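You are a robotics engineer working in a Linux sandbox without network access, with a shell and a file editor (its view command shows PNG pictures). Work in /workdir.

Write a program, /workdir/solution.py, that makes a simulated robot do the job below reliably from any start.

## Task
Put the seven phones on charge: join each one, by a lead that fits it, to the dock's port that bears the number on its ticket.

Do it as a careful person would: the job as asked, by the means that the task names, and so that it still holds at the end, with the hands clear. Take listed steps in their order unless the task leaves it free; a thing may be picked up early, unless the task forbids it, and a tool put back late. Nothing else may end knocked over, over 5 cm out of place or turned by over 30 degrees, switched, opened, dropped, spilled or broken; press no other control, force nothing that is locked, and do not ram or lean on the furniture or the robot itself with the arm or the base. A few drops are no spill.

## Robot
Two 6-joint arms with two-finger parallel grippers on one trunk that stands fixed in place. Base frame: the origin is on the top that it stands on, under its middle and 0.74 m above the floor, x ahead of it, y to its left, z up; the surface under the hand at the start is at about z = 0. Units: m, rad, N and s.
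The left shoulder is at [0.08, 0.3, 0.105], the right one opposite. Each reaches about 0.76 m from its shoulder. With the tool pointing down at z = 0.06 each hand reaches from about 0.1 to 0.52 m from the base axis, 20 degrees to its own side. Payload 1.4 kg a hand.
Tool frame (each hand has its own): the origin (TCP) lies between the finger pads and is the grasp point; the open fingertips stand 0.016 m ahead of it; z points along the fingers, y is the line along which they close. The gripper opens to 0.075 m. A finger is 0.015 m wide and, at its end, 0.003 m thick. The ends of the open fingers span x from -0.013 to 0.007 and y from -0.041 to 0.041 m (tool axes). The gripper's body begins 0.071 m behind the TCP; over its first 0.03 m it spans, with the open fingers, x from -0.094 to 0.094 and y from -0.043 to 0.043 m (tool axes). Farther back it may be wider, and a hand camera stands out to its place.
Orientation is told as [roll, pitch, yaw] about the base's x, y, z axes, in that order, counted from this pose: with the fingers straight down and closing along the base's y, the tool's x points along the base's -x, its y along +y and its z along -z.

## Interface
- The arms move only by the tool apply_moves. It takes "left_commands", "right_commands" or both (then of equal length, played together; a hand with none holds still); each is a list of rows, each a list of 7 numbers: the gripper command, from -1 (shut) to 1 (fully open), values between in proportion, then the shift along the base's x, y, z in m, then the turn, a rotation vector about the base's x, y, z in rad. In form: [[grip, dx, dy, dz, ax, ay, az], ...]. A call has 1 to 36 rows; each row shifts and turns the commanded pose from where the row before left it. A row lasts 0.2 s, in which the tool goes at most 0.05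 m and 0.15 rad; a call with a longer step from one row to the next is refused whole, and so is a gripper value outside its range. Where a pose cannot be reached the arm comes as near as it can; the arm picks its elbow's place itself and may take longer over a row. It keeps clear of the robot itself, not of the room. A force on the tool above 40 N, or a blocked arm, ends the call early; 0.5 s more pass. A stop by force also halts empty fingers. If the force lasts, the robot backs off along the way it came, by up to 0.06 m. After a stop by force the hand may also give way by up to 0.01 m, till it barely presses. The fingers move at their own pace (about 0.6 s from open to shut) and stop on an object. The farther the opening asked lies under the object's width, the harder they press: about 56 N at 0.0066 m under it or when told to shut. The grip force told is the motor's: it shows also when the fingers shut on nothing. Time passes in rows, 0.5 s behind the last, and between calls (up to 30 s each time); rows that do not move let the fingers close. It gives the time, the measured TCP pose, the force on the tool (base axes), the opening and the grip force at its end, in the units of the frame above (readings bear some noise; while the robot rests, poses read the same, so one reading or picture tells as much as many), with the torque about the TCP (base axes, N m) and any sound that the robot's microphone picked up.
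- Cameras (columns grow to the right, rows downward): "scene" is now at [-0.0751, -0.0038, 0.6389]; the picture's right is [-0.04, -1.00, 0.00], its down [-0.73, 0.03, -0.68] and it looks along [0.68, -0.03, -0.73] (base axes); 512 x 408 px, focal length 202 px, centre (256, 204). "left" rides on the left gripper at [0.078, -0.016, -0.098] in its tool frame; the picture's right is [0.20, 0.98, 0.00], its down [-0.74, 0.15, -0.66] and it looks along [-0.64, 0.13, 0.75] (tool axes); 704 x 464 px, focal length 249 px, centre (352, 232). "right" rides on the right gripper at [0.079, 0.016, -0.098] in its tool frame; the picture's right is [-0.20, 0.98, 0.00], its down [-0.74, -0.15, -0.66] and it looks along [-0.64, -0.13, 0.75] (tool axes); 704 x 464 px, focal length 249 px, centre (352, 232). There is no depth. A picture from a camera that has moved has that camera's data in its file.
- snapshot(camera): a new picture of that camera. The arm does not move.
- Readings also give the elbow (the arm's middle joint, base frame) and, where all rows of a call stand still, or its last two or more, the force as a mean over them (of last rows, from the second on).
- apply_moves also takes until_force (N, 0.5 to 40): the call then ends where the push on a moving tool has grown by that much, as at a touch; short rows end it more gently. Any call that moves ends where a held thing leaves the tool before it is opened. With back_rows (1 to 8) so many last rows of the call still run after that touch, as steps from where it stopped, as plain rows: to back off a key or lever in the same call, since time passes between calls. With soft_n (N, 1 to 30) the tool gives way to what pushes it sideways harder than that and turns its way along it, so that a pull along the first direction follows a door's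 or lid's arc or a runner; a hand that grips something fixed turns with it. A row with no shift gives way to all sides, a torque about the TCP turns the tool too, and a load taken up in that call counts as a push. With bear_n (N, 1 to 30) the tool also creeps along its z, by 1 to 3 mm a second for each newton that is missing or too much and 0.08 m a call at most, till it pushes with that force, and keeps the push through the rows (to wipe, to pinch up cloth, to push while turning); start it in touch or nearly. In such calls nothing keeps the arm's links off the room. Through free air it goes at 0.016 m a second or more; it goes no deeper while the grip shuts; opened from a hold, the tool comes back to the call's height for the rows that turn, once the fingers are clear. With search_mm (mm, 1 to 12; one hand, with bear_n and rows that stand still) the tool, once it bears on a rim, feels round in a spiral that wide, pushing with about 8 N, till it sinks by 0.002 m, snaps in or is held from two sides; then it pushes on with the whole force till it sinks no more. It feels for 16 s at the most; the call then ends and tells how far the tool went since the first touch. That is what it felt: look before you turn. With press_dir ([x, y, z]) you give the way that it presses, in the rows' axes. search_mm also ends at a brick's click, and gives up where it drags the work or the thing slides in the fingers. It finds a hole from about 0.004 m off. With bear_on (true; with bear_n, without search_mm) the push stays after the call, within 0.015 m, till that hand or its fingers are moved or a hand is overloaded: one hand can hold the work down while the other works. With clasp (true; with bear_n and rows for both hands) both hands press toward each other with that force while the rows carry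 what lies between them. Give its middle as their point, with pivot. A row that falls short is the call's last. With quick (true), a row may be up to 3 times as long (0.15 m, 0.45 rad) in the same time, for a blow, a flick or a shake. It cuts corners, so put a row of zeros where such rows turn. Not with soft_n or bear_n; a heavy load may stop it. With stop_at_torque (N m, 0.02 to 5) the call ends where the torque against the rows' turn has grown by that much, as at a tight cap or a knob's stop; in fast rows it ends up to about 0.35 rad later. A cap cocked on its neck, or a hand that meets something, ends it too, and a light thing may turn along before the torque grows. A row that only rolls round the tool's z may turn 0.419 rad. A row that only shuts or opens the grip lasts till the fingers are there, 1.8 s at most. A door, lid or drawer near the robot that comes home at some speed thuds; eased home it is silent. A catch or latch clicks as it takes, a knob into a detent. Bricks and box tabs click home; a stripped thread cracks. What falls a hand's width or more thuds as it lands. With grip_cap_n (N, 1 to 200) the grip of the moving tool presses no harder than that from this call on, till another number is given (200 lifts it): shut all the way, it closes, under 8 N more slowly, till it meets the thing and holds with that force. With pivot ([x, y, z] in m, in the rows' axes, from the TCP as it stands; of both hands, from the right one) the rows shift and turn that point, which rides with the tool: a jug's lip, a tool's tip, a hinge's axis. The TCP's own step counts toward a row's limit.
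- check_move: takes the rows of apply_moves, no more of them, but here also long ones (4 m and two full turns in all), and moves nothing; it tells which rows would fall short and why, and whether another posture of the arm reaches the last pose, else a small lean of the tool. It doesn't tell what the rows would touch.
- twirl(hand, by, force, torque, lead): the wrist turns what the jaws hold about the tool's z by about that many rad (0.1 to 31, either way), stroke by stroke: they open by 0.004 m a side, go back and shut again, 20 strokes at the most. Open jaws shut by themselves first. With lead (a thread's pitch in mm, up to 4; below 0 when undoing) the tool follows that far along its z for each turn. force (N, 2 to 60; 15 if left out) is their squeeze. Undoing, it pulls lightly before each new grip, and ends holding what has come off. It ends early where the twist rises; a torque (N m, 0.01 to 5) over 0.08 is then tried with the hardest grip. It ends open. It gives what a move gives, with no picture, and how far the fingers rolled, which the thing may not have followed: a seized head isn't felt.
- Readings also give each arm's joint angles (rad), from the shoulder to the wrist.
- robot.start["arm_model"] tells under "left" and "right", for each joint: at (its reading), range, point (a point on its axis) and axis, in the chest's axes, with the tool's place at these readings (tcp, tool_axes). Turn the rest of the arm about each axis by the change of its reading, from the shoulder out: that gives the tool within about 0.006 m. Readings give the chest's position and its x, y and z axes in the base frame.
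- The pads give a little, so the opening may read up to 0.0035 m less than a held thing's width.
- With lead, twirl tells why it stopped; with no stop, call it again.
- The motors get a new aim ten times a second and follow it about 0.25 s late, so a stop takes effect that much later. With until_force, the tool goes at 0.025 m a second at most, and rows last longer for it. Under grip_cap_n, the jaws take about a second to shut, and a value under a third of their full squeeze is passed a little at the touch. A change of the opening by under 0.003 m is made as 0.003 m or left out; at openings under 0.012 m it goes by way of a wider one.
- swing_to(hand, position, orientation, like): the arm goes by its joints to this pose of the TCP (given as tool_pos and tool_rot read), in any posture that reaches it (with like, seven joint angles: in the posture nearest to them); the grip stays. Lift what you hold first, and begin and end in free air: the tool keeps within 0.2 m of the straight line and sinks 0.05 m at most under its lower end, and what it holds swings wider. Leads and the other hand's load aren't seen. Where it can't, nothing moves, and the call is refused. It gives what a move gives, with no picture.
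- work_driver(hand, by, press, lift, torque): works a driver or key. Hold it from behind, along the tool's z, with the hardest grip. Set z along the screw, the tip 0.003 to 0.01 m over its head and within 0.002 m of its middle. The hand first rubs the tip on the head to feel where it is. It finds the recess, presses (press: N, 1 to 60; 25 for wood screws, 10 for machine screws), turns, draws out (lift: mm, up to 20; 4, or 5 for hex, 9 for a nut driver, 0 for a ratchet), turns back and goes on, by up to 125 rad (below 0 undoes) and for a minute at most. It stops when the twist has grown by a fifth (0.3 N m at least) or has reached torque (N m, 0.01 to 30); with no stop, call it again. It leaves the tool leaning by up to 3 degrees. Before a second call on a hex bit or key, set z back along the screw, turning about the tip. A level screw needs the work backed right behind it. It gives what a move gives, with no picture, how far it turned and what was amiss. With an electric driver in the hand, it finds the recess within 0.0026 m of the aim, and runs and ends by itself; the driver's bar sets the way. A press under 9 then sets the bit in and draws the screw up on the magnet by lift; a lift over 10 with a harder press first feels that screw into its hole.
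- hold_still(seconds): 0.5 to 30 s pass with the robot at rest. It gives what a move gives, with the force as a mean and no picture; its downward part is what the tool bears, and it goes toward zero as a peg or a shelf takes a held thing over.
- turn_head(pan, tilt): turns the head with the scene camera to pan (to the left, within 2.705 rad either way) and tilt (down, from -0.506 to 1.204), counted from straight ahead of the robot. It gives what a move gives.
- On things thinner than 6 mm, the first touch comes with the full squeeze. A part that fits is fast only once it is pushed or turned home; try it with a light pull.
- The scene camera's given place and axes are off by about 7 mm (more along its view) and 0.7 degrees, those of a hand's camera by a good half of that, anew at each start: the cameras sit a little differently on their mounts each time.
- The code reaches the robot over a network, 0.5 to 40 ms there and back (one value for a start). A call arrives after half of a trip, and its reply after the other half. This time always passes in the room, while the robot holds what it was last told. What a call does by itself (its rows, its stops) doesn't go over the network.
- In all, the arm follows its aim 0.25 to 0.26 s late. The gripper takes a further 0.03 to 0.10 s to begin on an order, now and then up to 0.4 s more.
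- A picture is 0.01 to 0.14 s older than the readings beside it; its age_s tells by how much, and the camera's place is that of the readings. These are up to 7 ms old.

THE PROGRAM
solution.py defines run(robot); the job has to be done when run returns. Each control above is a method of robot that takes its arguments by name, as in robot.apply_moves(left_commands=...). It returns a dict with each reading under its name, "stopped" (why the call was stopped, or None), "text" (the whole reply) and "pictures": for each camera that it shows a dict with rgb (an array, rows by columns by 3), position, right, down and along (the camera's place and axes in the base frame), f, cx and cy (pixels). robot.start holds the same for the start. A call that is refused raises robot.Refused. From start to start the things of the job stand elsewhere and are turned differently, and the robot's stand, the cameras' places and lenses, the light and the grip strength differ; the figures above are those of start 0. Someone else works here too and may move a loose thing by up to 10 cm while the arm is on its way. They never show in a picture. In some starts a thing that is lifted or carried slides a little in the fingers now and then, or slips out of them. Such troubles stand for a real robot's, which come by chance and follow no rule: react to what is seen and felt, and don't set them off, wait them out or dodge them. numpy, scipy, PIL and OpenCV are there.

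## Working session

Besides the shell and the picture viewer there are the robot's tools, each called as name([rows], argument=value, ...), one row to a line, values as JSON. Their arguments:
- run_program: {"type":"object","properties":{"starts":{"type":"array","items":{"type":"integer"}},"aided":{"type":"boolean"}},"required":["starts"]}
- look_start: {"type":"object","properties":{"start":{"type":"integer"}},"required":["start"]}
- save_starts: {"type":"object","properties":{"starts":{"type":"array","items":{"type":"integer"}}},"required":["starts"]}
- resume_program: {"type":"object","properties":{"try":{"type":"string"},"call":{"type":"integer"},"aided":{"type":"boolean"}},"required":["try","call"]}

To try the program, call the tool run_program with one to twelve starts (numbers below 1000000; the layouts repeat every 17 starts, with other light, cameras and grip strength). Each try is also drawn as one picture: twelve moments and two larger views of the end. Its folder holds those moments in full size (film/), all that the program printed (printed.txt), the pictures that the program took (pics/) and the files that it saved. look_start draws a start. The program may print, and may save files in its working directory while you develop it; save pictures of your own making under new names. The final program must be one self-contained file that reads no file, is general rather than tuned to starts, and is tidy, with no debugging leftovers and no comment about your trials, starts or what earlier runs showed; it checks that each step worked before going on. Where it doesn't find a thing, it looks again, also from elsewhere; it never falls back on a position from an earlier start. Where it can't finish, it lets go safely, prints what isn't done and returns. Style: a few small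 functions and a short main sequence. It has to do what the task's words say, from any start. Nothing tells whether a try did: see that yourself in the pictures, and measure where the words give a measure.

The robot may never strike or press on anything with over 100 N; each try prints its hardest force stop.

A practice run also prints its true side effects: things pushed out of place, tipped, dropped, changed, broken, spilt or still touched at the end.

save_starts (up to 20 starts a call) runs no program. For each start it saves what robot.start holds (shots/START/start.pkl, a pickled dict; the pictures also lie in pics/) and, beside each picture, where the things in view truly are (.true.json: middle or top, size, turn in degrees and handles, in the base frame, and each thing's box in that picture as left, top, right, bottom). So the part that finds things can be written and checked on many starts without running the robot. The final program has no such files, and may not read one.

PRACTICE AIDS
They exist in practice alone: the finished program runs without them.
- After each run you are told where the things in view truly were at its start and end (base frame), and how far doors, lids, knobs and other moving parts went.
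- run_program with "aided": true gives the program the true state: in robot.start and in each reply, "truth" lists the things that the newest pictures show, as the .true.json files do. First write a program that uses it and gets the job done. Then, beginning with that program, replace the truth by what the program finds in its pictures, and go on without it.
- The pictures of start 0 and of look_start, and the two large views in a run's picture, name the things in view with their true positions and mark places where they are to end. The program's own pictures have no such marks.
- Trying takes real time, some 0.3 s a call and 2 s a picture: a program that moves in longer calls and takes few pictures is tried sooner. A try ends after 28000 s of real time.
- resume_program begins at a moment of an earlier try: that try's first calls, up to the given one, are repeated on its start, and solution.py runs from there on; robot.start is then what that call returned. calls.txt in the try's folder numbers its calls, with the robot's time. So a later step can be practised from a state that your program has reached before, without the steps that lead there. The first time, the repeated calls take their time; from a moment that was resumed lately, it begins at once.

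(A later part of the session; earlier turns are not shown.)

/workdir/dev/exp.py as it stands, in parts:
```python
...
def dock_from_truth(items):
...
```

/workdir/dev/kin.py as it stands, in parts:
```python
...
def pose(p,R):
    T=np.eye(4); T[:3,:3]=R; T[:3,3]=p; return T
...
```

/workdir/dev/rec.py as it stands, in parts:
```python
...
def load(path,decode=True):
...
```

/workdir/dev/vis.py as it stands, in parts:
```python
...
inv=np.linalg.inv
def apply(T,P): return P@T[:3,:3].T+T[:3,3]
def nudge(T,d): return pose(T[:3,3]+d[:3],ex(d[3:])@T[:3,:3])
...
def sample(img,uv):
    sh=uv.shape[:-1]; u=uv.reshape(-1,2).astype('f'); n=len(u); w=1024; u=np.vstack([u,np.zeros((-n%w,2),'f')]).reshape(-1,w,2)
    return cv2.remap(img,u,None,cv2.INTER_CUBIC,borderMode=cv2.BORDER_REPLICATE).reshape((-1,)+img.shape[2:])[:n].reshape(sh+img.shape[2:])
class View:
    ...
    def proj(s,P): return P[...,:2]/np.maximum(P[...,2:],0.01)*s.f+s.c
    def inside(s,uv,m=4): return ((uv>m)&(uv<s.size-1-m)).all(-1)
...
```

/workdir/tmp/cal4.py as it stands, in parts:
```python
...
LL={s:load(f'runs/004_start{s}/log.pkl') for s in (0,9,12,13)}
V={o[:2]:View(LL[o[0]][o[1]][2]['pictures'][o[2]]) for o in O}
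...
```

```bash
cd /workdir && cat dev/exp.py solution.py tmp/pl.py tmp/m.py tmp/z.py
```

```text
from vis import *; from rec import Rec
import pickle
from scipy.optimize import least_squares
np.set_printoptions(suppress=True,linewidth=220,precision=1)
EDGES=pickle.load(open('/workdir/tmp/cal6.pkl','rb'))[1]; EDGES[:,2]+=0.002
TIP=np.array([0.003,0.0016,0.0145])
def mount(grey,v,X,w):
    A=[];b=[]
    for s in (1,-1):
        P=np.array([TIP[0],s*(w/2+TIP[1]),TIP[2]]); uv=v.proj(apply(inv(X),P))
        g=np.stack(np.meshgrid(np.arange(-30,30,.25),np.arange(-45,25,.25)),-1)+uv; p=sample(grey,g)
        lo,hi=np.percentile(p,[5,60]); n,lab=cv2.connectedComponents((p<(lo+hi)/2).astype('u1')); k=np.bincount(lab[0][lab[0]>0]).argmax()
        pts=g[lab==k]; e=pts[pts[:,1]>pts[:,1].max()-2].mean(0)
        d=X[:3,:3]@np.r_[(e-v.c)/v.f,1]; d/=np.linalg.norm(d); M=np.eye(3)-np.outer(d,d); A.append(M); b.append(M@P)
    return pose(np.linalg.lstsq(np.vstack(A),np.concatenate(b))[0],X[:3,:3])
class Arm:
    def __init__(s,robot,h,D):
        s.robot=robot; s.h=h; s.K=Kin(robot.start,h); s.cmd=s.K.T0.copy(); s.q=s.K.at.copy(); s.g=1; s.take(robot.start)
        s.X0=inv(s.K.T0)@View(robot.start['pictures'][h]).read; s.X=s.X0; s.D=D; s.p=np.zeros(12); s.obs=[]
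    def take(s,r):
        s.r=r; s.read=rpy(r[s.h+'_tool_pos'],r[s.h+'_tool_rot']); s.q=s.K.ik(s.read,s.q)[0]; s.F=np.array(r[s.h+'_wrist_force'])
    def bent(s,q,p): return q+p[:6]+(p[6:]+[.01,.02,.018,0,0,0])*(q-s.K.at)
    def true(s,q,p=None): return inv(s.D)@s.K.fk(s.bent(q,s.p if p is None else p))[0]
    def to_read(s,T):
        qt=s.K.ik(s.D@T,s.q)[0]; q=qt
        for i in range(3): q=q+qt-s.bent(q,s.p)
        return s.K.fk(q)[0]
    def send(s,Ts,step=0.03,n0=1,wait=0,**k):
        rows=[]
        for T in Ts:
            d=diff(T,s.cmd); n=max(n0,int(np.ceil(max(np.linalg.norm(d[:3])/step,np.linalg.norm(d[3:])/(4*step))))); rows+=[[s.g,*(d/n)]]*n; s.cmd=T
        r=s.robot.apply_moves(**{s.h+'_commands':rows+[[s.g,0,0,0,0,0,0]]*wait},**k); s.take(r)
        x=[l for l in r['text'].split('\n') if not l.startswith(('t:','left_','right_','chest','head','left joints','right joints'))]
        if x or r['stopped']: print('  !!',s.robot.n,r['stopped'],x)
    def go(s,*Ts,**k): s.send([s.to_read(T) for T in Ts],**k)
    def snap(s): return View(s.robot.snapshot(camera=s.h)['pictures'][s.h])
    def look(s,v=None,learn=True):
        v=v or s.snap(); q=s.K.ik(v.read@inv(s.X0),s.q)[0]; C0=s.true(q)@s.X
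        C,sc=coarse(v,EDGES,C0,0.036 if s.obs else 0.12); C,info=fit(v,EDGES,C,sig=(0.004,0.02) if s.obs else (0.02,0.1)); v.C=C; v.T=C@inv(s.X); v.q=q; v.info=info
        if learn:
            s.obs.append((q,v.T))
            f=lambda p: np.r_[np.ravel([diff(T,s.true(q,p))/[.001,.001,.001,.004,.004,.004] for q,T in s.obs[-8:]]),p/np.repeat([.04,.01],6)]
            s.p=least_squares(f,s.p,max_nfev=4).x
        d=diff(v.T,C0@inv(s.X)); print('  look',s.robot.n,info['n'],info['of'],'surprise',d[:3]*1000,np.degrees(d[3:]))
        s.fix=v.T@inv(s.true(q)); return v
    def now(s): return s.fix@s.true(s.q)
    def tell(s,tag=''):
        T=s.now(); qc=s.K.ik(s.cmd,s.q)[0]
        print(s.robot.n,tag,'tip',apply(T,np.array([0,0,.016]))*1000,'rot',np.degrees(rv(T[:3,:3]@DOWN)),'F',s.F,'dq',(qc-s.q)*1000,'tau10',-10*s.K.fk(s.q)[1].T@np.r_[s.F,s.r[s.h+'_torque']],'w',s.r[s.h+'_grip_width'],s.r[s.h+'_grip_force'])
def truth(robot,name,D):
    t=[t for t in robot.last['truth'] if t['name']==name]
    if not t: return None
    t=t[0]; return inv(D)@pose(t['centre'],ex([0,0,np.radians(t['yaw']+90)])@ex([0,np.radians(t['tilt']-90),0]))
def tool_at(P,back,z,tilt=0.5):
    yaw=np.arctan2(P[1,0],P[0,0]); R=ex([0,0,yaw])@ex([0,-tilt,0])@DOWN; p=P[:3,3]-back*P[:3,0]; p[2]=z
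    return pose(p-R[:,2]*0.016,R)
BODY={'wide':(0.024,0.016,0.008),'slim':(0.021,0.012,0.007),'round':(0.021,0.009,0.009)}; FULL={'wide':.035,'slim':.028,'round':.032}
def box_edges(size,eye,top_only=False):
    """origin: middle of the body's front face, x forward"""
    half=np.array(size)/2; mid=np.array([-half[0],0,0]); E=[]
    for a in range(3):
        b,c=(a+1)%3,(a+2)%3
        for sb,sc in itertools.product((1,-1),repeat=2):
            o=np.zeros(3); o[b],o[c]=sb,sc; seen=(eye-mid)*o-half*np.abs(o)>0; top=o[2]>0
            if seen.sum()==1 and (top or not top_only) or top and seen.any():
                e=np.eye(3)[a]*(half[a]-0.001); E.append(seg(mid+o*half-e,mid+o*half+e,(14,10,5)[a],o*np.where(seen,-1,1) if seen.sum()==1 else o*[1,1,-1]))
    return np.vstack(E)
def colour_edges(img,uv,n,reach):
    s=np.arange(-reach-1,reach+1.01,0.5); pr=sample(img,uv[:,None]+s[None,:,None]*n[:,None])
    g=np.linalg.norm(pr[:,2:]-pr[:,:-2],axis=2); s=s[1:-1]; gm=g[:,1:-1]; peak=(gm>=g[:,2:])&(gm>=g[:,:-2])
    k=1+np.argmax(peak*np.sqrt(gm)*np.exp(-.7*(s[1:-1]/reach)**2),1); i=np.arange(len(k)); a,b,c=g[i,k-1],g[i,k],g[i,k+1]
    return s[k]+.5*np.clip((a-c)/np.minimum(2*(a-2*b+c),-1e-6),-1,1), b*peak.any(1)/(np.linalg.norm(pr[i,k+1],axis=1)+25)
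def fit_plug(v,size,M,sig,reaches=(6,4,3,2,1.5,1.5),top_only=False):
    """M: plug in the camera's frame"""
    img=cv2.GaussianBlur(v.rgb,(0,0),0.6); W=np.diag(np.array(sig)**-2.); d=np.zeros(6); place=lambda d: M@pose(d[:3],ex(d[3:]))
    for reach in reaches:
        E=box_edges(size,inv(place(d))[:3,3],top_only); uv,n,ok=normals(v,E,place(d)); r,q=colour_edges(img,uv,n,reach); w0=ok*np.clip((q-0.02)/0.06,0,1)
        Jm=np.stack([((v.proj(apply(place(d+1e-5*e),E[:,:3]))-uv)*n).sum(1)/1e-5 for e in np.eye(6)],1); st=np.zeros(6)
        for it in range(6):
            w=w0/(1+((r-Jm@st)/(0.4*reach))**2)**2/(0.3*reach)**2; st=np.linalg.solve(Jm.T@(w[:,None]*Jm)+W,Jm.T@(w*r)-W@d)
        d=d+st
    good=(np.abs(r-Jm@st)<0.7)&(w0>0.3)
    return place(d),good.mean()
def dock_from_truth(items):
    A=[];B=[]
    for v,tr in items:
        for t in tr:
            if 'plug' in t['name'] and 'box' in t:
                l,tp,r,b=t['box']
                if l<=0 or tp<=0 or r>=704 or b>=464: continue
                d=v.C[:3,:3]@np.r_[(np.array([352,232])-[(l+r)/2,(tp+b)/2])/v.f,1]; p=v.C[:3,3]+d*(t['centre'][2]-v.C[2,3])/d[2]; A.append(p[:2]); B.append(t['centre'][:2])
    A,B=np.array(A),np.array(B); f=least_squares(lambda x:(A@ex([0,0,x[2]])[:2,:2].T+x[:2]-B).ravel(),[.46,0,0],loss='soft_l1',f_scale=.001)
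    return pose((*f.x[:2],0),ex([0,0,f.x[2]])),f.fun.std()*1000,len(A)
import sys; sys.path.insert(0,'/workdir/dev')
from exp import *
def run(robot):
    robot=Rec(robot); D=pose((0.457,0.005,0),ex([0,0,np.radians(1.96)])); a=Arm(robot,'left',D)
    vs=[]
    for y in (0.25,0.1):
        a.send([rpy((0.28,y,0.12),(0,-0.2,0))],wait=1); vs.append(a.snap())
    a.X=mount(np.max([v.grey for v in vs],0),vs[0],a.X0,0.075)
    for v in vs: a.look(v)
    name='red wide plug'; P=truth(robot,name,D); a.g=-0.1
    def say():
        P=truth(robot,name,D)
        if P is not None: print('     true plug',P[:3,3]*1000,np.degrees(rv(P)))
    a.go(tool_at(P,0.008,0.03),wait=1); a.look(); a.tell()
    a.go(tool_at(P,0.008,0.015),wait=1); a.look(); a.tell()
    for z in (0.004,0,-0.004,-0.008,-0.012):
        a.go(tool_at(P,0.008,z)); a.tell(z); a.look(learn=False); a.tell()
    a.go(tool_at(P,0.008,-0.004)); a.g=-1; a.send([a.cmd]); a.tell('shut'); a.look(learn=False); say()
    a.go(tool_at(P,0.02,0.02),wait=1); a.look(); a.tell('lifted'); say()
    G=pose((-0.035,0.225,0.022),np.eye(3))
    a.go(tool_at(G,0.008,0.018),wait=1); a.look(); a.tell('before'); say()
    for ax in (1,2,0):
        for s in (1,-1,-1,1):
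            for i in range(4):
                a.send([nudge(a.cmd,np.eye(6)[ax]*s*0.0007)]); a.tell((ax,s))
            a.look(learn=False); a.tell('seen')
import sys; sys.path.insert(0,'dev'); sys.path.insert(0,'tmp')
from cal4 import *; from exp import *
np.set_printoptions(precision=2)
O,_=pickle.load(open('tmp/cal6.pkl','rb'))
for s in (0,9,12,13):
    OO=[o for o in O if o[0]==s and not (s==9 and o[1]==12)]
    for o in OO: V[o[:2]].C=nudge(o[3],np.array([0,0,.002,0,0,0]))
    D,e,n=dock_from_truth([(V[o[:2]],LL[s][o[1]][2]['truth']) for o in OO if o[3][2,3]>0.15]); print(s,D[:2,3]*1000,np.degrees(rv(D))[2],e,n)
    T={t['name']:t for l in LL[s] for t in l[2].get('truth',[]) if 'plug' in t['name']}
    for name,t in T.items():
        kind=name.split()[1]
        if s in(9,13) and name.split()[0] not in ('red','blue','yellow'): continue
        P=inv(D)@pose(t['centre'],ex([0,0,np.radians(t['yaw']+90)]))@pose((BODY[kind][0]-FULL[kind]/2,0,0),np.eye(3))
        vs=[V[o[:2]] for o in OO if np.linalg.norm(o[3][:3,3]-P[:3,3])<0.31 and V[o[:2]].inside(V[o[:2]].proj(apply(inv(V[o[:2]].C),P[:3,3])),20)]
        g=np.r_[np.zeros(4),BODY[kind]]; place=lambda g:P@pose(g[:3],ex([0,0,g[3]]))
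        for reach in (4,3,2,1.5,1.5):
            obs=[]
            for v in vs:
                M=inv(v.C)@place(g); eye=inv(M)[:3,3]; E=box_edges(g[4:],eye); uv,n,ok=normals(v,E,M); r,q=colour_edges(v.rgb,uv,n,reach); good=ok&(q>0.05)
                if good.mean()>0.5: obs.append((v,E[good,:3]/g[4:],(uv+r[:,None]*n)[good],n[good]))
            if len(obs)<3: break
            f=least_squares(lambda g:np.concatenate([((v.proj(apply(inv(v.C)@place(g),U*g[4:]))-uv)*n).sum(1) for v,U,uv,n in obs]),g,loss='cauchy',f_scale=0.5,x_scale=1e-3); g=f.x
        else: print('  ',name.ljust(18),len(obs),'at',place(g)[:3,3]*1000,'d',g[:2]*1000,'size',g[4:]*1000,np.median(np.abs(f.fun)).round(2))
import sys, cv2, numpy as np
# m.py out cols scale files...
out,c,s=sys.argv[1],int(sys.argv[2]),float(sys.argv[3])
ims=[]
for f in sys.argv[4:]:
    im=cv2.imread(f)
    if im.shape[:2]==(464,704): im=im[::-1,::-1].copy()
    im=cv2.resize(im,None,fx=s,fy=s,interpolation=cv2.INTER_CUBIC if s>=1 else cv2.INTER_AREA)
    cv2.putText(im,f.split('/')[-1],(5,20),0,0.6,(0,255,255),1); ims.append(im)
H=max(i.shape[0] for i in ims); W=max(i.shape[1] for i in ims)
ims=[np.pad(i,((0,H-i.shape[0]),(0,W-i.shape[1]),(0,0))) for i in ims]
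while len(ims)%c: ims.append(np.zeros_like(ims[0]))
cv2.imwrite(out,np.vstack([np.hstack(ims[i:i+c]) for i in range(0,len(ims),c)]))
import sys, cv2, numpy as np
# z.py out scale cols (file x0 y0 x1 y1)...   coords in the turned (upright) picture
out,s,c=sys.argv[1],int(sys.argv[2]),int(sys.argv[3]); a=sys.argv[4:]; ims=[]
for k in range(0,len(a),5):
    im=cv2.imread(a[k]); x0,y0,x1,y1=map(int,a[k+1:k+5])
    if im.shape[:2]==(464,704): im=im[::-1,::-1].copy()
    im=cv2.resize(im[y0:y1,x0:x1],None,fx=s,fy=s,interpolation=cv2.INTER_CUBIC)
    for x in range((x0+19)//20*20,x1,20):
        X=int((x-x0+.5)*s); cv2.line(im,(X,0),(X,8),(0,255,255),1); cv2.putText(im,str(x),(X-12,20),0,0.4,(0,255,255),1)
    for y in range((y0+19)//20*20,y1,20):
        Y=int((y-y0+.5)*s); cv2.line(im,(0,Y),(8,Y),(0,255,255),1); cv2.putText(im,str(y),(10,Y+4),0,0.4,(0,255,255),1)
    ims.append(im)
H=max(i.shape[0] for i in ims); W=max(i.shape[1] for i in ims)
ims=[np.pad(i,((0,H-i.shape[0]),(0,W-i.shape[1]),(0,0))) for i in ims]
while len(ims)%c: ims.append(np.zeros_like(ims[0]))
cv2.imwrite(out,np.vstack([np.hstack(ims[i:i+c]) for i in range(0,len(ims),c)]))
```

View /workdir/start0/pics/000_scene.png

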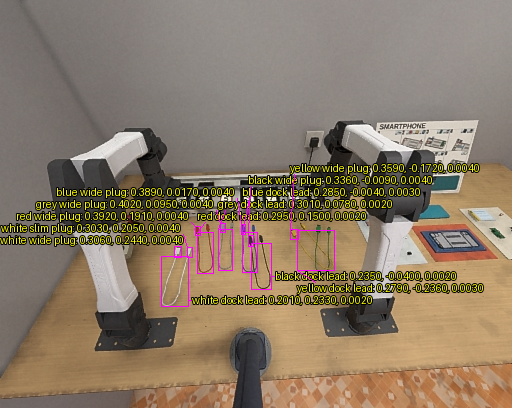

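```bash
cd /workdir && ls runs/005_start0 runs/005_start0/pics | head -70; ls runs/004_start0/pics | grep png | tr '\n' ' '; cat runs/005_start0/printed.txt | head -40 | cut -c1-220; cat tmp/cal4.py | head -60
```

```text
runs/005_start0:
calls.txt
film
film.png
log.pkl
pics
printed.txt
solution.py

runs/005_start0/pics:
000_left.json
000_left.png
000_right.json
000_right.png
000_scene.json
000_scene.png
002_left.json
002_left.png
004_left.json
004_left.png
007_left.json
007_left.png
009_left.json
009_left.png
011_left.json
011_left.png
013_left.json
013_left.png
015_left.json
015_left.png
017_left.json
017_left.png
020_left.json
020_left.png
023_left.json
023_left.png
025_left.json
025_left.png
027_left.json
027_left.png
033_left.json
033_left.png
039_left.json
039_left.png
044_left.json
044_left.png
050_left.json
050_left.png
055_left.json
055_left.png
061_left.json
061_left.png
066_left.json
066_left.png
072_left.json
072_left.png
078_left.json
078_left.png
083_left.json
083_left.png
089_left.json
089_left.png
094_left.json
094_left.png
000_left.png 000_right.png 000_scene.png 003_scene.png 005_left.png 006_right.png 008_left.png 009_right.png 012_left.png 013_right.png 015_left.png 016_right.png 018_left.png 019_right.png 021_left.png 022_right.png 025_left.png 026_right.png 028_left.png 029_right.png 031_left.png 032_right.png 035_left.png 036_right.png 039_left.png 040_right.png   look 4 225 520 surprise [-15.2   9.6   2.7] [4.6 3.2 4.1]
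  look 4 462 698 surprise [ 0.6  6.8 -0.8] [-0.8  0.9 -1.8]
  look 6 307 427 surprise [ 1.6  4.9 -2.3] [-0.   0.1 -1.4]
6  tip [-63.8 190.1  28.6] rot [  2.7 -28.3  11.5] F [-2.8  1.3 -0.4] dq [ 1.5 -2.7  7.1 -4.1  4.8 -1.5] tau10 [  0.8  -3.  -11.1  -7.4  -0.4   0.8] w 0.0341 0.0
  look 8 237 422 surprise [ 2.   3.  -0.5] [-0.1  0.7 -0.9]
8  tip [-63.9 190.   16.8] rot [  2.7 -27.6  11.8] F [ 1.6 -0.6  0.4] dq [ 7.7  3.5  7.1 -9.2 10.8  9.1] tau10 [-0.   2.1  6.4  3.8  0.1 -0.3] w 0.0341 0.1
9 0.004 tip [-63.2 188.8  11.5] rot [  3.1 -28.4  11.8] F [-0.3  0.5  7.4] dq [  2.   13.1  16.5 -23.   -1.9   9.8] tau10 [ 1.5 22.7 19.3  2.9 -2.6  0.7] w 0.0343 0.3
  look 10 241 420 surprise [ 1.9  3.  -1.6] [-0.1 -0.9 -0.6]
10  tip [-62.5 189.9  10.3] rot [  3.  -29.8  11.9] F [-0.3  0.5  7.4] dq [  2.   13.1  16.5 -23.   -1.9   9.8] tau10 [ 1.5 22.7 19.3  2.9 -2.6  0.7] w 0.0343 0.3
11 0 tip [-62.2 190.3  10. ] rot [  3.  -29.9  12. ] F [-0.9 -1.1  7.6] dq [  2.6  20.4  23.8 -36.6  -3.7   9.1] tau10 [-4.5 22.9 19.8  2.9 -0.2  0.2] w 0.0343 0.4
  look 12 240 420 surprise [ 1.9  2.7 -1.4] [-0.1 -0.9 -0.7]
12  tip [-62.2 190.   10.2] rot [  3.  -29.9  11.9] F [-0.9 -1.1  7.6] dq [  2.6  20.4  23.8 -36.6  -3.7   9.1] tau10 [-4.5 22.9 19.8  2.9 -0.2  0.2] w 0.0343 0.4
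13 -0.004 tip [-61.6 189.9   9.6] rot [  3.1 -30.3  11.9] F [-2.1 -0.1 10. ] dq [  0.1  28.6  27.3 -43.7  -9.6   8.9] tau10 [-3.  29.8 22.1  1.3 -1.3  0.9] w 0.0343 0.3
  look 14 237 420 surprise [ 1.6  2.6 -0.7] [-0.1 -0.8 -0.7]
14  tip [-62.  189.8  10.2] rot [  3.1 -30.2  11.9] F [-2.1 -0.1 10. ] dq [  0.1  28.6  27.3 -43.7  -9.6   8.9] tau10 [-3.  29.8 22.1  1.3 -1.3  0.9] w 0.0343 0.3
15 -0.008 tip [-61.4 190.5   9.8] rot [  3.2 -30.4  11.9] F [-4.  -1.4 11.5] dq [  1.2  36.5  32.9 -54.5 -12.1  11. ] tau10 [-8.7 33.4 22.2 -0.7  0.3  0.1] w 0.0343 0.7
  look 16 229 420 surprise [ 1.6  2.1 -0.4] [ 0.  -0.7 -0.7]
16  tip [-61.5 190.   10.1] rot [  3.3 -30.3  11.8] F [-4.  -1.4 11.5] dq [  1.2  36.5  32.9 -54.5 -12.1  11. ] tau10 [-8.7 33.4 22.2 -0.7  0.3  0.1] w 0.0343 0.7
17 -0.012 tip [-61.  190.    9.7] rot [  3.1 -30.6  11.8] F [-3.8 -0.9 15.9] dq [  1.6  46.8  34.9 -60.6 -11.8  12.6] tau10 [-7.  47.4 35.   2.2 -1.7  0.8] w 0.0343 0.7
  look 18 231 420 surprise [1.8 2.  0.3] [-0.  -0.6 -0.8]
18  tip [-60.7 189.9  10.4] rot [  3.1 -30.6  11.8] F [-3.8 -0.9 15.9] dq [  1.6  46.8  34.9 -60.6 -11.8  12.6] tau10 [-7.  47.4 35.   2.2 -1.7  0.8] w 0.0343 0.7
20 shut tip [-58.7 189.4   5.3] rot [  2.9 -30.5  11.6] F [0.5 0.2 2. ] dq [ 4.9 15.4 13.1 -5.1 -6.5 18.3] tau10 [ 1.1  6.6  7.   2.  -1.2  0.5] w 0.0 39.9
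  look 21 197 413 surprise [ 2.   3.  -0.5] [-0.  -0.1 -0.6]
     true plug [-53.7 184.9   4. ] [ 0.  0. 10.]
  look 23 241 430 surprise [ 1.4  3.2 -3.2] [-0.2 -1.4 -0.5]
23 lifted tip [-76.  187.9  15.5] rot [  2.9 -29.9  12. ] F [ 1.2  0.1 -0.3] dq [ 3.1 -2.8 -3.3  6.3  0.9 10. ] tau10 [ 1.7 -0.1  2.7  2.4 -1.   0.2] w 0.0 40.8
     true plug [-53.7 184.9   4. ] [ 0.  0. 10.]
  look 25 264 422 surprise [ 0.5  4.2 -0.1] [ 0.4 -0.1 -1.3]
25 before tip [-44.5 230.9  19.2] rot [  0.3 -28.5  -1.4] F [-0.6  0.5 -0.8] dq [ 1.9  7.6 -1.7 -9.7 -1.9  3.2] tau10 [ 1.  -3.3 -5.  -2.4 -0.3  0.3] w 0.0 40.5
     true plug [-53.7 184.9   4. ] [ 0.  0. 10.]
26 (1, 1) tip [-44.5 231.   19.2] rot [  0.3 -28.5  -1.4] F [-0.6 -0.3 -0.8] dq [ 0.   7.  -1.  -9.9 -2.9  1.6] tau10 [-1.3 -3.  -4.2 -1.8  0.8 -0.5] w 0.0 40.4
27 (1, 1) tip [-43.7 231.7  19.4] rot [  0.3 -28.6  -1.3] F [-1.   0.   1.2] dq [ 0.3  6.2 -0.1 -8.3 -4.2  0.4] tau10 [-0.7  3.4  0.6 -1.2  0.3 -0.3] w 0.0 40.7
28 (1, 1) tip [-43.7 232.6  19.4] rot [  0.3 -28.6  -1.3] F [-0.3 -0.1 -0.7] dq [ 0.9  6.4 -0.3 -8.2 -3.9  1. ] tau10 [-0.5 -2.8 -3.4 -1.5  0.1 -0. ] w 0.0 40.7
29 (1, 1) tip [-43.5 233.1  19.5] rot [  0.3 -28.6  -1.3] F [ 0.5 -0.5  0.3] dq [ 0.5  5.7  1.  -8.7 -4.1  0.6] tau10 [-1.4  1.3  2.9  1.6  0.7 -0.3] w 0.0 40.6
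  look 30 260 419 surprise [ 0.5  3.  -0.4] [ 0.1 -0.1 -1. ]
30 seen tip [-43.4 233.2  19.2] rot [  0.3 -28.7  -1.4] F [ 0.5 -0.5  0.3] dq [ 0.5  5.7  1.  -8.7 -4.1  0.6] tau10 [-1.4  1.3  2.9  1.6  0.7 -0.3] w 0.0 40.6
31 (1, -1) tip [-43.3 233.1  18.9] rot [  0.3 -28.7  -1.4] F [-1.   0.3  0.5] dq [ 2.4  5.4 -0.  -7.3 -3.1  2.2] tau10 [ 0.2  1.1 -1.7 -1.8  0.2 -0.1] w 0.0 40.5
32 (1, -1) tip [-42.6 232.2  18.2] rot [  0.2 -28.8  -1.5] F [-0.1  0.6  1.2] dq [ 2.4  3.  -1.2 -1.7 -2.5  4.2] tau10 [ 2.2  3.8  2.9  0.4 -0.9 -0. ] w 0.0 40.1
33 (1, -1) tip [-42.6 232.2  18.2] rot [  0.1 -28.8  -1.5] F [-0.3  0.6 -0.4] dq [ 5.6  4.  -2.5 -0.8  1.2  6.9] tau10 [ 2.1 -2.1 -3.2 -1.8 -0.7 -0. ] w 0.0 40.5
34 (1, -1) tip [-43.  231.3  17.7] rot [  0.2 -28.8  -1.6] F [1.1 1.4 1.3] dq [ 3.6  4.1 -4.6  0.9 -0.8  6.9] tau10 [ 5.7  4.2  5.8  2.1 -2.7  0.9] w 0.0 40.4
import sys; sys.path.insert(0,'dev')
from vis import *; from rec import load; import pickle, time
from scipy.optimize import least_squares
np.set_printoptions(suppress=True,linewidth=200,precision=2)
O=[o for o in pickle.load(open('tmp/cal1.pkl','rb')) if o[4]['n']>0.66*o[4]['of'] and o[4]['n']>110]
LL={s:load(f'runs/004_start{s}/log.pkl') for s in (0,9,12,13)}
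V={o[:2]:View(LL[o[0]][o[1]][2]['pictures'][o[2]]) for o in O}
def disc(x,y,z,r):
    a=np.arange(14)*2*np.pi/14; d=np.stack([0*a,np.cos(a),np.sin(a)],1)
    return np.hstack([[x,y,z]+r*d,np.cross(d,[1,0,0]),d])
def gen(model,g,OO,reaches=(3,2,1.5,1.5,1.5),thr=0.05):
    g=np.array(g,float)
    for reach in reaches:
        obs=[]
        for o in OO:
            v=V[o[:2]]; uv,n,ok=normals(v,model(g),inv(o[3]))
            if ok.mean()<0.3: continue
            r,q=find_edges(v.grey,uv,n,reach); good=ok&(q>thr)
            if good.sum()>0.6*ok.sum(): obs.append((o,v,good,uv+r[:,None]*n,n))
        if len(obs)<2: return g*np.nan,0,0
        f=lambda g: np.concatenate([((v.proj(apply(inv(o[3]),model(g)[:,:3]))-uv)*n).sum(1)[good] for o,v,good,uv,n in obs])
        s=least_squares(f,g,loss='cauchy',f_scale=0.3,x_scale=1e-3); g=s.x
    return g*1000,len(obs),np.median(np.abs(s.fun)).round(2)
def hrect(x,y,z,a,b):
    m=.003
    return np.vstack([seg((x-a,y-b+m,z),(x-a,y+b-m,z),8,(1,0,0)),seg((x+a,y-b+m,z),(x+a,y+b-m,z),8,(-1,0,0)),seg((x-a+m,y-b,z),(x+a-m,y-b,z),8,(0,1,0)),seg((x-a+m,y+b,z),(x+a-m,y+b,z),8,(0,-1,0))])
if __name__=='__main__':
  for j in range(7):
    y=(3-j)*0.09
    for s in (0,9,12,13):
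        OO=[o for o in O if o[0]==s and abs(o[3][1,3]-y)<0.17]
        if j in (2,5): print(j,s,*gen(lambda g:disc(*g),[-0.013,y,0.066,0.0035],OO),end=' | ')
        else: print(j,s,*gen(lambda g:rect(g[1]-g[3],g[1]+g[3],g[2]-g[4],g[2]+g[4],5,3,-1,g[0],0.0008),[-0.013,y,0.0635,0.005,0.002],OO),end=' | ')
        OO=[o for o in O if o[0]==s and o[3][2,3]>0.14]
        print(*gen(lambda g:hrect(*g),[0.035,y,0.073 if j in (2,5) else 0.068,0.022,0.018],OO,(6,4,3,2,1.5),0.15))
  print('top edge',*gen(lambda g:np.vstack([seg((g[0],y-.006,g[1]),(g[0],y+.006,g[1]),4,(0,0,1)) for y in (np.arange(8)-3.5)*.09]),[0,0.059],O,thr=0.02))
  print('foot',*gen(lambda g:seg((g[0],-.34,g[1]),(g[0],.34,g[1]),100,(0,0,-1)),[0,0.0],O,thr=0.02))
```

```bash
cd /workdir && python3 -c "
import sys; sys.path.insert(0,'dev')
from rec import load
L=load('runs/005_start0/log.pkl',False)
print(L[0][2]['truth'][:3]); print(L[2][2]['truth'][:3]); print(L[1][2]['text']); print(L[1][2].keys())
"; cat shots/0/pics/*scene.true.json | head -c 1500
```

```text
[{'name': 'white dock lead', 'centre': [0.201, 0.233, 0.002], 'corners': [[0.283, 0.246, 0.004], [0.133, 0.254, 0.002], [0.13, 0.225, 0.002], [0.283, 0.206, 0.004]], 'top_z': 0.004}, {'name': 'white wide plug', 'centre': [0.306, 0.244, 0.004], 'size': [0.016, 0.008, 0.035], 'yaw': -95.0, 'tilt': 90, 'foot_top_z': [0.0, 0.008]}, {'name': 'white slim plug', 'centre': [0.303, 0.205, 0.004], 'size': [0.012, 0.007, 0.028], 'yaw': -95.0, 'tilt': 90, 'foot_top_z': [0.0, 0.007]}]
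[{'name': 'white dock lead', 'centre': [0.201, 0.233, 0.002], 'corners': [[0.283, 0.246, 0.004], [0.133, 0.254, 0.002], [0.13, 0.225, 0.002], [0.283, 0.206, 0.004]], 'top_z': 0.004}, {'name': 'white wide plug', 'centre': [0.306, 0.244, 0.004], 'size': [0.016, 0.008, 0.035], 'yaw': -95.0, 'tilt': 90, 'foot_top_z': [0.0, 0.008]}, {'name': 'white slim plug', 'centre': [0.303, 0.205, 0.004], 'size': [0.012, 0.007, 0.028], 'yaw': -95.0, 'tilt': 90, 'foot_top_z': [0.0, 0.007]}]
t: 2.0
left_tool_pos: [0.2803, 0.2483, 0.1208]
left_tool_rot: [-0.004, -0.195, 0.0]
left_wrist_force: [3.5, 0.5, 1.4]
left_torque: [-0.04, 0.03, -0.04]
left_grip_width: 0.0749
left_grip_force: 0.1
left_joint angles: [0.216, -0.188, 0.0, 1.995, 1.143, 1.609, 0.213]
left_elbow: [0.031, 0.3059, 0.3642]
right_tool_pos: [0.397, -0.2962, 0.1182]
right_tool_rot: [0.005, 0.039, 0.0]
right_wrist_force: [-1.2, 0.5, -0.2]
right_torque: [0.02, -0.01, 0.0]
right_grip_width: 0.0749
right_grip_force: 0.0
right_joint angles: [0.007, 0.466, 0.0, 1.283, 1.431, 1.566, 0.007]
right_elbow: [0.1989, -0.2989, 0.341]
left joints allow a turn about the tool's z of: [2.443, -1.92]
chest position: [-0.0001, -0.0002, 0.105]
chest axes: [[1.0, 0.0, 0.0], [0.0, 1.0, 0.0], [0.0, 0.0, 1.0]]
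head pan, tilt: [-0.045, 0.824]
dict_keys(['stopped', 'text', 't', 'left_tool_pos', 'left_tool_rot', 'left_wrist_force', 'left_torque', 'left_grip_width', 'left_grip_force', 'left_joint angles', 'left_elbow', 'right_tool_pos', 'right_tool_rot', 'right_wrist_force', 'right_torque', 'right_grip_width', 'right_grip_force', 'right_joint angles', 'right_elbow', "left joints allow a turn about the tool's z of", 'chest position', 'chest axes', 'head pan, tilt', 'truth', 'pictures', 'wall'])
{"time_s": 0.0, "things": [{"name": "white dock lead", "centre": [0.201, 0.233, 0.002], "corners": [[0.283, 0.246, 0.004], [0.133, 0.254, 0.002], [0.13, 0.225, 0.002], [0.283, 0.206, 0.004]], "top_z": 0.004, "box": [161, 256, 188, 306]}, {"name": "white wide plug", "centre": [0.306, 0.244, 0.004], "size": [0.016, 0.008, 0.035], "yaw": -95.0, "tilt": 90, "foot_top_z": [0.0, 0.008], "box": [174, 246, 181, 257]}, {"name": "white slim plug", "centre": [0.303, 0.205, 0.004], "size": [0.012, 0.007, 0.028], "yaw": -95.0, "tilt": 90, "foot_top_z": [0.0, 0.007], "box": [187, 247, 192, 257]}, {"name": "red dock lead", "centre": [0.295, 0.15, 0.002], "corners": [[0.382, 0.148, 0.004], [0.369, 0.185, 0.004], [0.225, 0.155, 0.002], [0.235, 0.122, 0.002]], "top_z": 0.004, "box": [197, 232, 213, 273]}, {"name": "red wide plug", "centre": [0.392, 0.191, 0.004], "size": [0.016, 0.008, 0.035], "yaw": -75.0, "tilt": 90, "foot_top_z": [0.0, 0.008], "box": [195, 226, 200, 235]}, {"name": "red slim plug", "centre": [0.402, 0.152, 0.004], "size": [0.012, 0.007, 0.028], "yaw": -78.0, "tilt": 90, "foot_top_z": [0.0, 0.007]}, {"name": "grey dock lead", "centre": [0.301, 0.078, 0.002], "corners": [[0.388, 0.061, 0.005], [0.379, 0.094, 0.004], [0.235, 0.091, 0.002], [0.237, 0.059, 0.002]], "top_z": 0.005, "box": [218,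 229, 232, 270]}, {"name": "grey wide plug", "centre": [0.402, 0.095, 0.004], "size": [0.016, 0.008, 0.035], "yaw": -88.0, "tilt": 90, "foot_top_z": [0.0, 0.008], "box": [220, 223, 225, 232
```

```bash
cd /workdir && python3 tmp/m.py tmp/a.png 2 1 runs/005_start0/pics/002_left.png runs/005_start0/pics/007_left.png runs/005_start0/pics/027_left.png runs/004_start0/pics/003_scene.png
```

```text
(no output)
```

View /workdir/tmp/a.png

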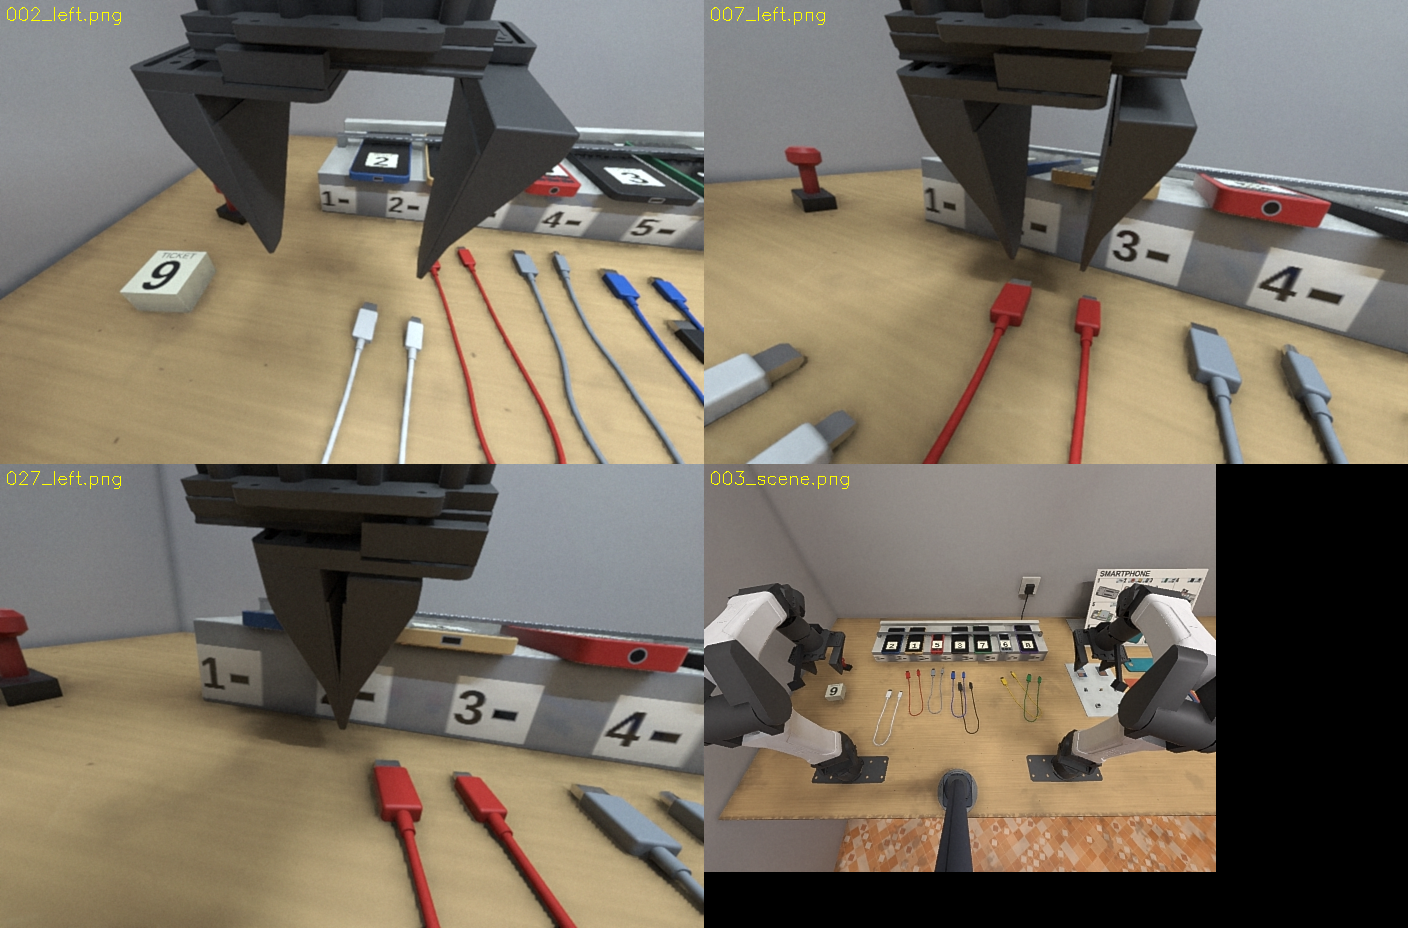

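```bash
cd /workdir && cat > tmp/ortho.py <<'E'
import sys; sys.path.insert(0,'dev'); sys.path.insert(0,'tmp')
from cal4 import *; from exp import *
O,_=pickle.load(open('tmp/cal6.pkl','rb'))
for o in O: V[o[:2]].C=nudge(o[3],np.array([0,0,.002,0,0,0]))
if __name__=='__main__':
    for o in O:
        if o[0]==0: print(o[:3],o[3][:3,3]*1000)
    ims=[]
    for o in [o for o in O if o[0]==0]:
        v=V[o[:2]]
        if abs(v.C[1,3]-0.13)>0.1: continue
        x,y=np.meshgrid(np.arange(-0.02,-0.11,-0.00025),np.arange(0.22,0.04,-0.00025),indexing='ij'); P=np.stack([x,y,0*x+0.007],-1)
        im=sample(v.rgb,v.proj(apply(inv(v.C),P))).clip(0,255).astype('u1')[...,::-1].copy(); cv2.putText(im,str(o[1])+str((v.C[:3,3]*1000).round()),(5,20),0,0.6,(0,255,255),1); ims.append(im)
    ims=ims[:6]
    while len(ims)%2: ims.append(0*ims[0])
    cv2.imwrite('tmp/a.png',np.vstack([np.hstack(ims[i:i+2]) for i in range(0,len(ims),2)]))
E
python3 tmp/ortho.py
```

```text
(0, 5, 'left') [-259.9  248.   220.5]
(0, 6, 'right') [-273.7 -227.5  226. ]
(0, 8, 'left') [-256.3   50.4  218.8]
(0, 9, 'right') [-247.1 -275.9  202.5]
(0, 11, 'left') [-232.3  293.7  200.3]
(0, 12, 'right') [-272.3  -24.4  222.9]
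(0, 14, 'left') [-185.3  333.   114. ]
(0, 15, 'right') [-202.8   44.3  115.2]
(0, 17, 'left') [-187.6  229.2  112.6]
(0, 18, 'right') [-203.2  -60.8  115. ]
(0, 20, 'left') [-185.    97.7  111.3]
(0, 21, 'right') [-201.5 -194.4  118.2]
(0, 24, 'right') [-204.6 -320.4  115. ]
(0, 27, 'right') [-216.1 -217.   106.6]
(0, 29, 'left') [-201.9  230.4  103.3]
(0, 36, 'left') [-82.4 152.7 217.9]
(0, 37, 'right') [ -97.  -134.3  222.3]
```

View /workdir/tmp/a.png

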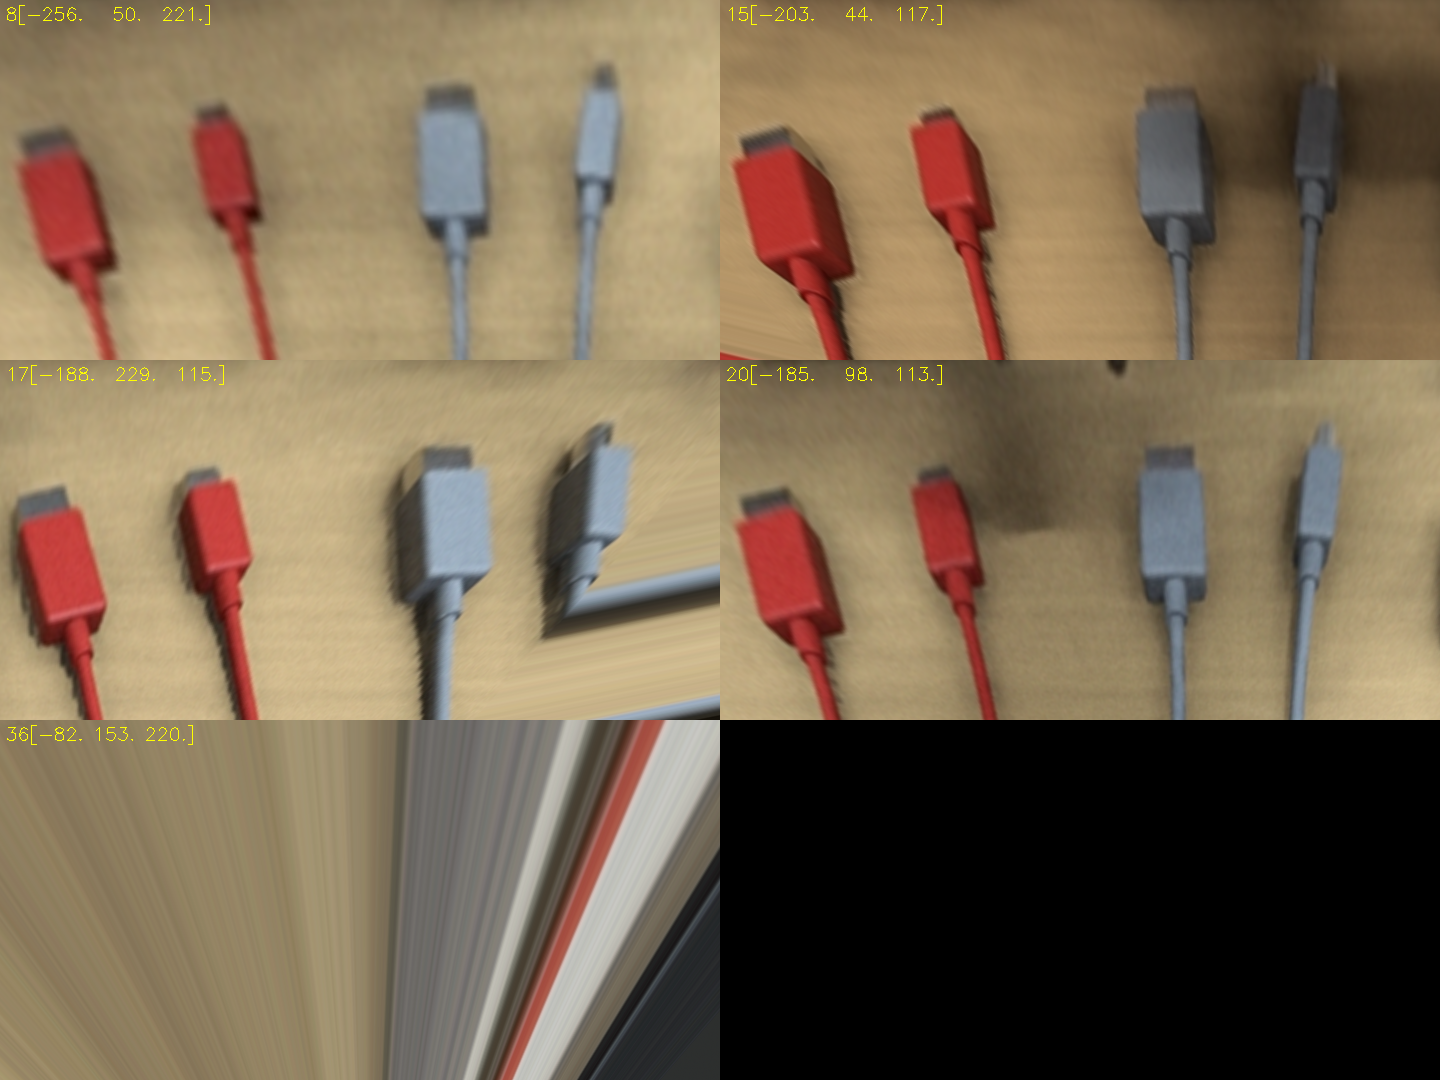

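```bash
cd /workdir && cat >> dev/exp.py <<'E'
def dock_by_colour(vs,T,D0):
    from scipy.optimize import minimize
    pts=np.vstack([apply(pose(t['centre'],ex([0,0,np.radians(t['yaw']+90)])),np.array([[x,0,.001] for x in (-.01,-.005,0)])) for t in T.values()])
    ims=[]
    for v in vs:
        lg=np.log(v.rgb+8); c=lg[...,::2]-lg[...,1:2]; c-=np.median(c[300:].reshape(-1,2),0); ims.append((np.linalg.norm(c,axis=2)>0.22).astype('f'))
    x=np.r_[D0[:2,3],rv(D0)[2]]; mk=lambda x:pose((*x[:2],0),ex([0,0,x[2]]))
    def f(x):
        P=apply(inv(mk(x)),pts); s=0
        for v,im in zip(vs,bl):
            uv=v.proj(apply(inv(v.C),P)); s+=(sample(im,uv)*v.inside(uv)*(uv[:,1]>240)*(P[:,0]<-.01)).sum()
        return -s
    bl=[cv2.GaussianBlur(i,(0,0),4) for i in ims]
    x=min((x+[a,b,c] for a in np.arange(-.03,.031,.01) for b in np.arange(-.036,.037,.006) for c in (-.05,0,.05)),key=f)
    x=minimize(f,x,method='Nelder-Mead',options=dict(initial_simplex=np.vstack([x,x+np.diag([.004,.004,.02])]))).x
    return mk(x)
E
python3 - <<'E'
import re
s=open('tmp/pl.py').read()
s=s.replace("""    D,e,n=dock_from_truth([(V[o[:2]],LL[s][o[1]][2]['truth']) for o in OO if o[3][2,3]>0.15]); print(s,D[:2,3]*1000,np.degrees(rv(D))[2],e,n)
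""","")
s=s.replace("""    for name,t in T.items():""","""    D=dock_by_colour([V[o[:2]] for o in OO if o[3][0,3]<-.15],T,np.mean([V[o[:2]].read@inv(V[o[:2]].C) for o in OO],0)); print(s,D[:2,3]*1000,np.degrees(rv(D))[2])
    for name,t in T.items():""")
open('tmp/pl.py','w').write(s)
E
python3 tmp/pl.py
```

```text
0 [460.53 -10.8 ] -0.309795018110667
   red wide plug      5 at [-57.51 206.14   3.24] d [6.42 1.35] size [30.96 13.02  5.95] 0.36
   red slim plug      6 at [-50.49 167.06   3.84] d [2.69 2.57] size [21.45 11.66  5.94] 0.17
   grey wide plug     6 at [-48.75 107.55   4.45] d [3.92 1.65] size [25.77 15.44  7.29] 0.25
   grey round plug    6 at [-44.22  69.19   4.82] d [2.57 1.42] size [21.79  8.57  8.12] 0.26
   blue wide plug     7 at [-62.31  27.56   4.67] d [2.86 0.09] size [25.63 15.46  7.07] 0.17
   blue slim plug     8 at [-62.43 -13.35   4.01] d [ 1.02 -0.82] size [21.45 11.69  5.92] 0.18
   black wide plug    6 at [-116.45    1.79    5.27] d [ 1.61 -0.23] size [25.36 15.39  7.3 ] 0.25
   yellow wide plug   6 at [ -93.7  -163.29    3.54] d [-0.45 -3.76] size [23.98 15.59 10.04] 0.21
   yellow round plug  7 at [ -66.7  -201.22    4.87] d [-1.04 -0.3 ] size [21.07 -0.08  7.93] 0.18
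   black slim plug    6 at [-112.5   -38.87    4.65] d [-0.22 -0.78] size [21.24 11.79  5.92] 0.23
9 [ 459.73 -111.77] 0.055888630667423944
   red wide plug      6 at [-94.   189.98   5.17] d [-0.35  2.24] size [25.84 15.45  7.12] 0.24
   red slim plug      5 at [-108.08  150.38    4.49] d [-1.66  1.42] size [21.47 11.89  6.07] 0.25
   blue wide plug     4 at [-92.32  11.89   4.92] d [ 1.77 -1.48] size [25.71 15.48  7.35] 0.16
   blue slim plug     3 at [-104.81  -27.26    4.49] d [ 0.24 -3.05] size [21.52 11.84  5.89] 0.19
12 [456.68  -8.03] 0.881147837759677
   white wide plug    4 at [-164.18  172.67    9.5 ] d [1.42 2.96] size [29.27 15.64  0.03] 0.21
   white slim plug    5 at [-165.59  132.12    5.04] d [-0.88  2.42] size [21.3  12.2   5.83] 0.29
   red wide plug      6 at [-25.61 226.51   4.32] d [0.92 2.5 ] size [25.67 15.59  6.84] 0.36
   red slim plug      7 at [-49.66 193.03   3.9 ] d [-2.33  2.1 ] size [19.93 11.99  5.74] 0.34
   grey wide plug     8 at [-96.29  42.95   4.85] d [-2.87  1.69] size [21.66 15.77  7.01] 0.3
   blue wide plug     6 at [-26.99  28.36   4.2 ] d [-1.39  1.55] size [25.79 15.4   7.24] 0.19
   blue slim plug     7 at [-29.2  -12.49   3.58] d [0.62 0.97] size [24.37 11.66  6.11] 0.21
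   black wide plug    8 at [-88.94 -50.97   4.91] d [-0.59 -1.16] size [25.36 15.56  7.4 ] 0.18
   black slim plug    7 at [-97.31 -91.01   4.34] d [-1.79 -1.47] size [20.18 12.04  6.37] 0.32
   yellow wide plug   9 at [ -69.71 -181.51    4.54] d [ 0.88 -2.92] size [25.77 15.44  7.4 ] 0.2
   grey round plug    8 at [-99.16   2.09   5.4 ] d [-2.54  0.7 ] size [20.21  8.77  8.01] 0.29
   yellow round plug  7 at [ -63.63 -220.84    5.69] d [ 0.06 -2.74] size [21.43  7.23  8.45] 0.36
   green wide plug    7 at [ -88.47 -275.14    0.08] d [ 7.38 -4.3 ] size [27.09 16.31  5.45] 0.6
13 [459.74  89.09] -0.07614282914390341
   red wide plug      6 at [-107.75  203.87    5.2 ] d [-0.36  1.51] size [25.84 19.5   6.93] 0.37
   red slim plug      5 at [-124.3   166.49    4.67] d [-1.54  1.51] size [21.49 14.89  6.25] 0.39
   blue wide plug     10 at [-94.88   7.59   5.04] d [ 0.6  -0.28] size [25.56 15.53  7.05] 0.22
   blue slim plug     8 at [-88.05 -29.14   4.35] d [-0.35 -1.04] size [21.57 11.81  5.83] 0.22
```

```bash
cd /workdir && python3 - <<'E'
s=open('tmp/pl.py').read()
s=s.replace("        if s in(9,13) and name.split()[0] not in ('red','blue','yellow'): continue\n","")
s=s.replace("    for name,t in T.items():","    R=[]\n    for name,t in T.items():")
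s=s.replace("        else: print('  ',name","        else:\n            if np.abs(g[4:]-BODY[kind]).max()<.0007: R.append((place(g),t['centre'][:2],list(BODY).index(kind),g[4:]))\n        if 0: print('  ',name")
s+="""    A=np.array([r[0][:2,3] for r in R]); B=np.array([r[1] for r in R]); H=np.array([r[0][:2,0]*(list(BODY.values())[r[2]][0]-list(FULL.values())[r[2]]/2) for r in R])
    f=least_squares(lambda x:(x[3]*(A-H)@ex([0,0,x[2]])[:2,:2].T+x[:2]-B).ravel(),[.46,0,0,1]); print('  sim',f.x[:2]*1000,np.degrees(f.x[2]),f.x[3]*90,f.fun.std()*1000,len(A))
    for k in range(3): print('  ',k,np.mean([np.r_[r[0][[0,2],3],r[3]] for r in R if r[2]==k],0)*1000)
"""
s=s.replace("np.set_printoptions(precision=2)","np.set_printoptions(precision=2); BODY.update(wide=(.0257,.0155,.0072),slim=(.0214,.0118,.006),round=(.0214,.0087,.0081))")
open('tmp/pl.py','w').write(s)
E
python3 tmp/pl.py 2>&1 | grep -v Warn
```

```text
  return _methods._mean(a, axis=axis, dtype=dtype,
  ret = ret.dtype.type(ret / rcount)
0 [460.53 -10.8 ] -0.309795018110667
  sim [458.1   -9.91] 0.01922901793890057 88.02271981184288 0.20754523881679732 7
   0 [-80.29   4.82  25.67  15.48   7.23]
   1 [-75.14   4.16  21.38  11.72   5.92]
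   2 nan
9 [ 459.73 -111.77] 0.055888630667423944
  sim [ 458.64 -110.17] 0.1182529984368366 88.1154925019145 0.36694501399046486 9
   0 [-62.99   4.68  25.75  15.43   7.22]
   1 [-83.87   4.46  21.67  12.11   5.86]
   2 [-34.83   4.73  21.78   8.52   8.16]
12 [456.68  -8.03] 0.881147837759677
  sim [457.03  -7.85] 1.024607996846248 88.90575808109286 1.12916467340156 5
   0 [-52.81   4.5   25.69  15.48   7.22]
   1 [-165.58    5.06   21.15   12.21    5.79]
   2 nan
13 [459.74  89.09] -0.07614282914390341
  sim [457.87  90.07] 0.13020183493093943 87.74696443838226 0.233298212580484 4
   0 [-65.53   4.67  25.79  15.48   7.07]
   1 [-88.06   4.35  21.57  11.8    5.84]
   2 [-21.95   4.68  21.83   8.83   7.85]
```

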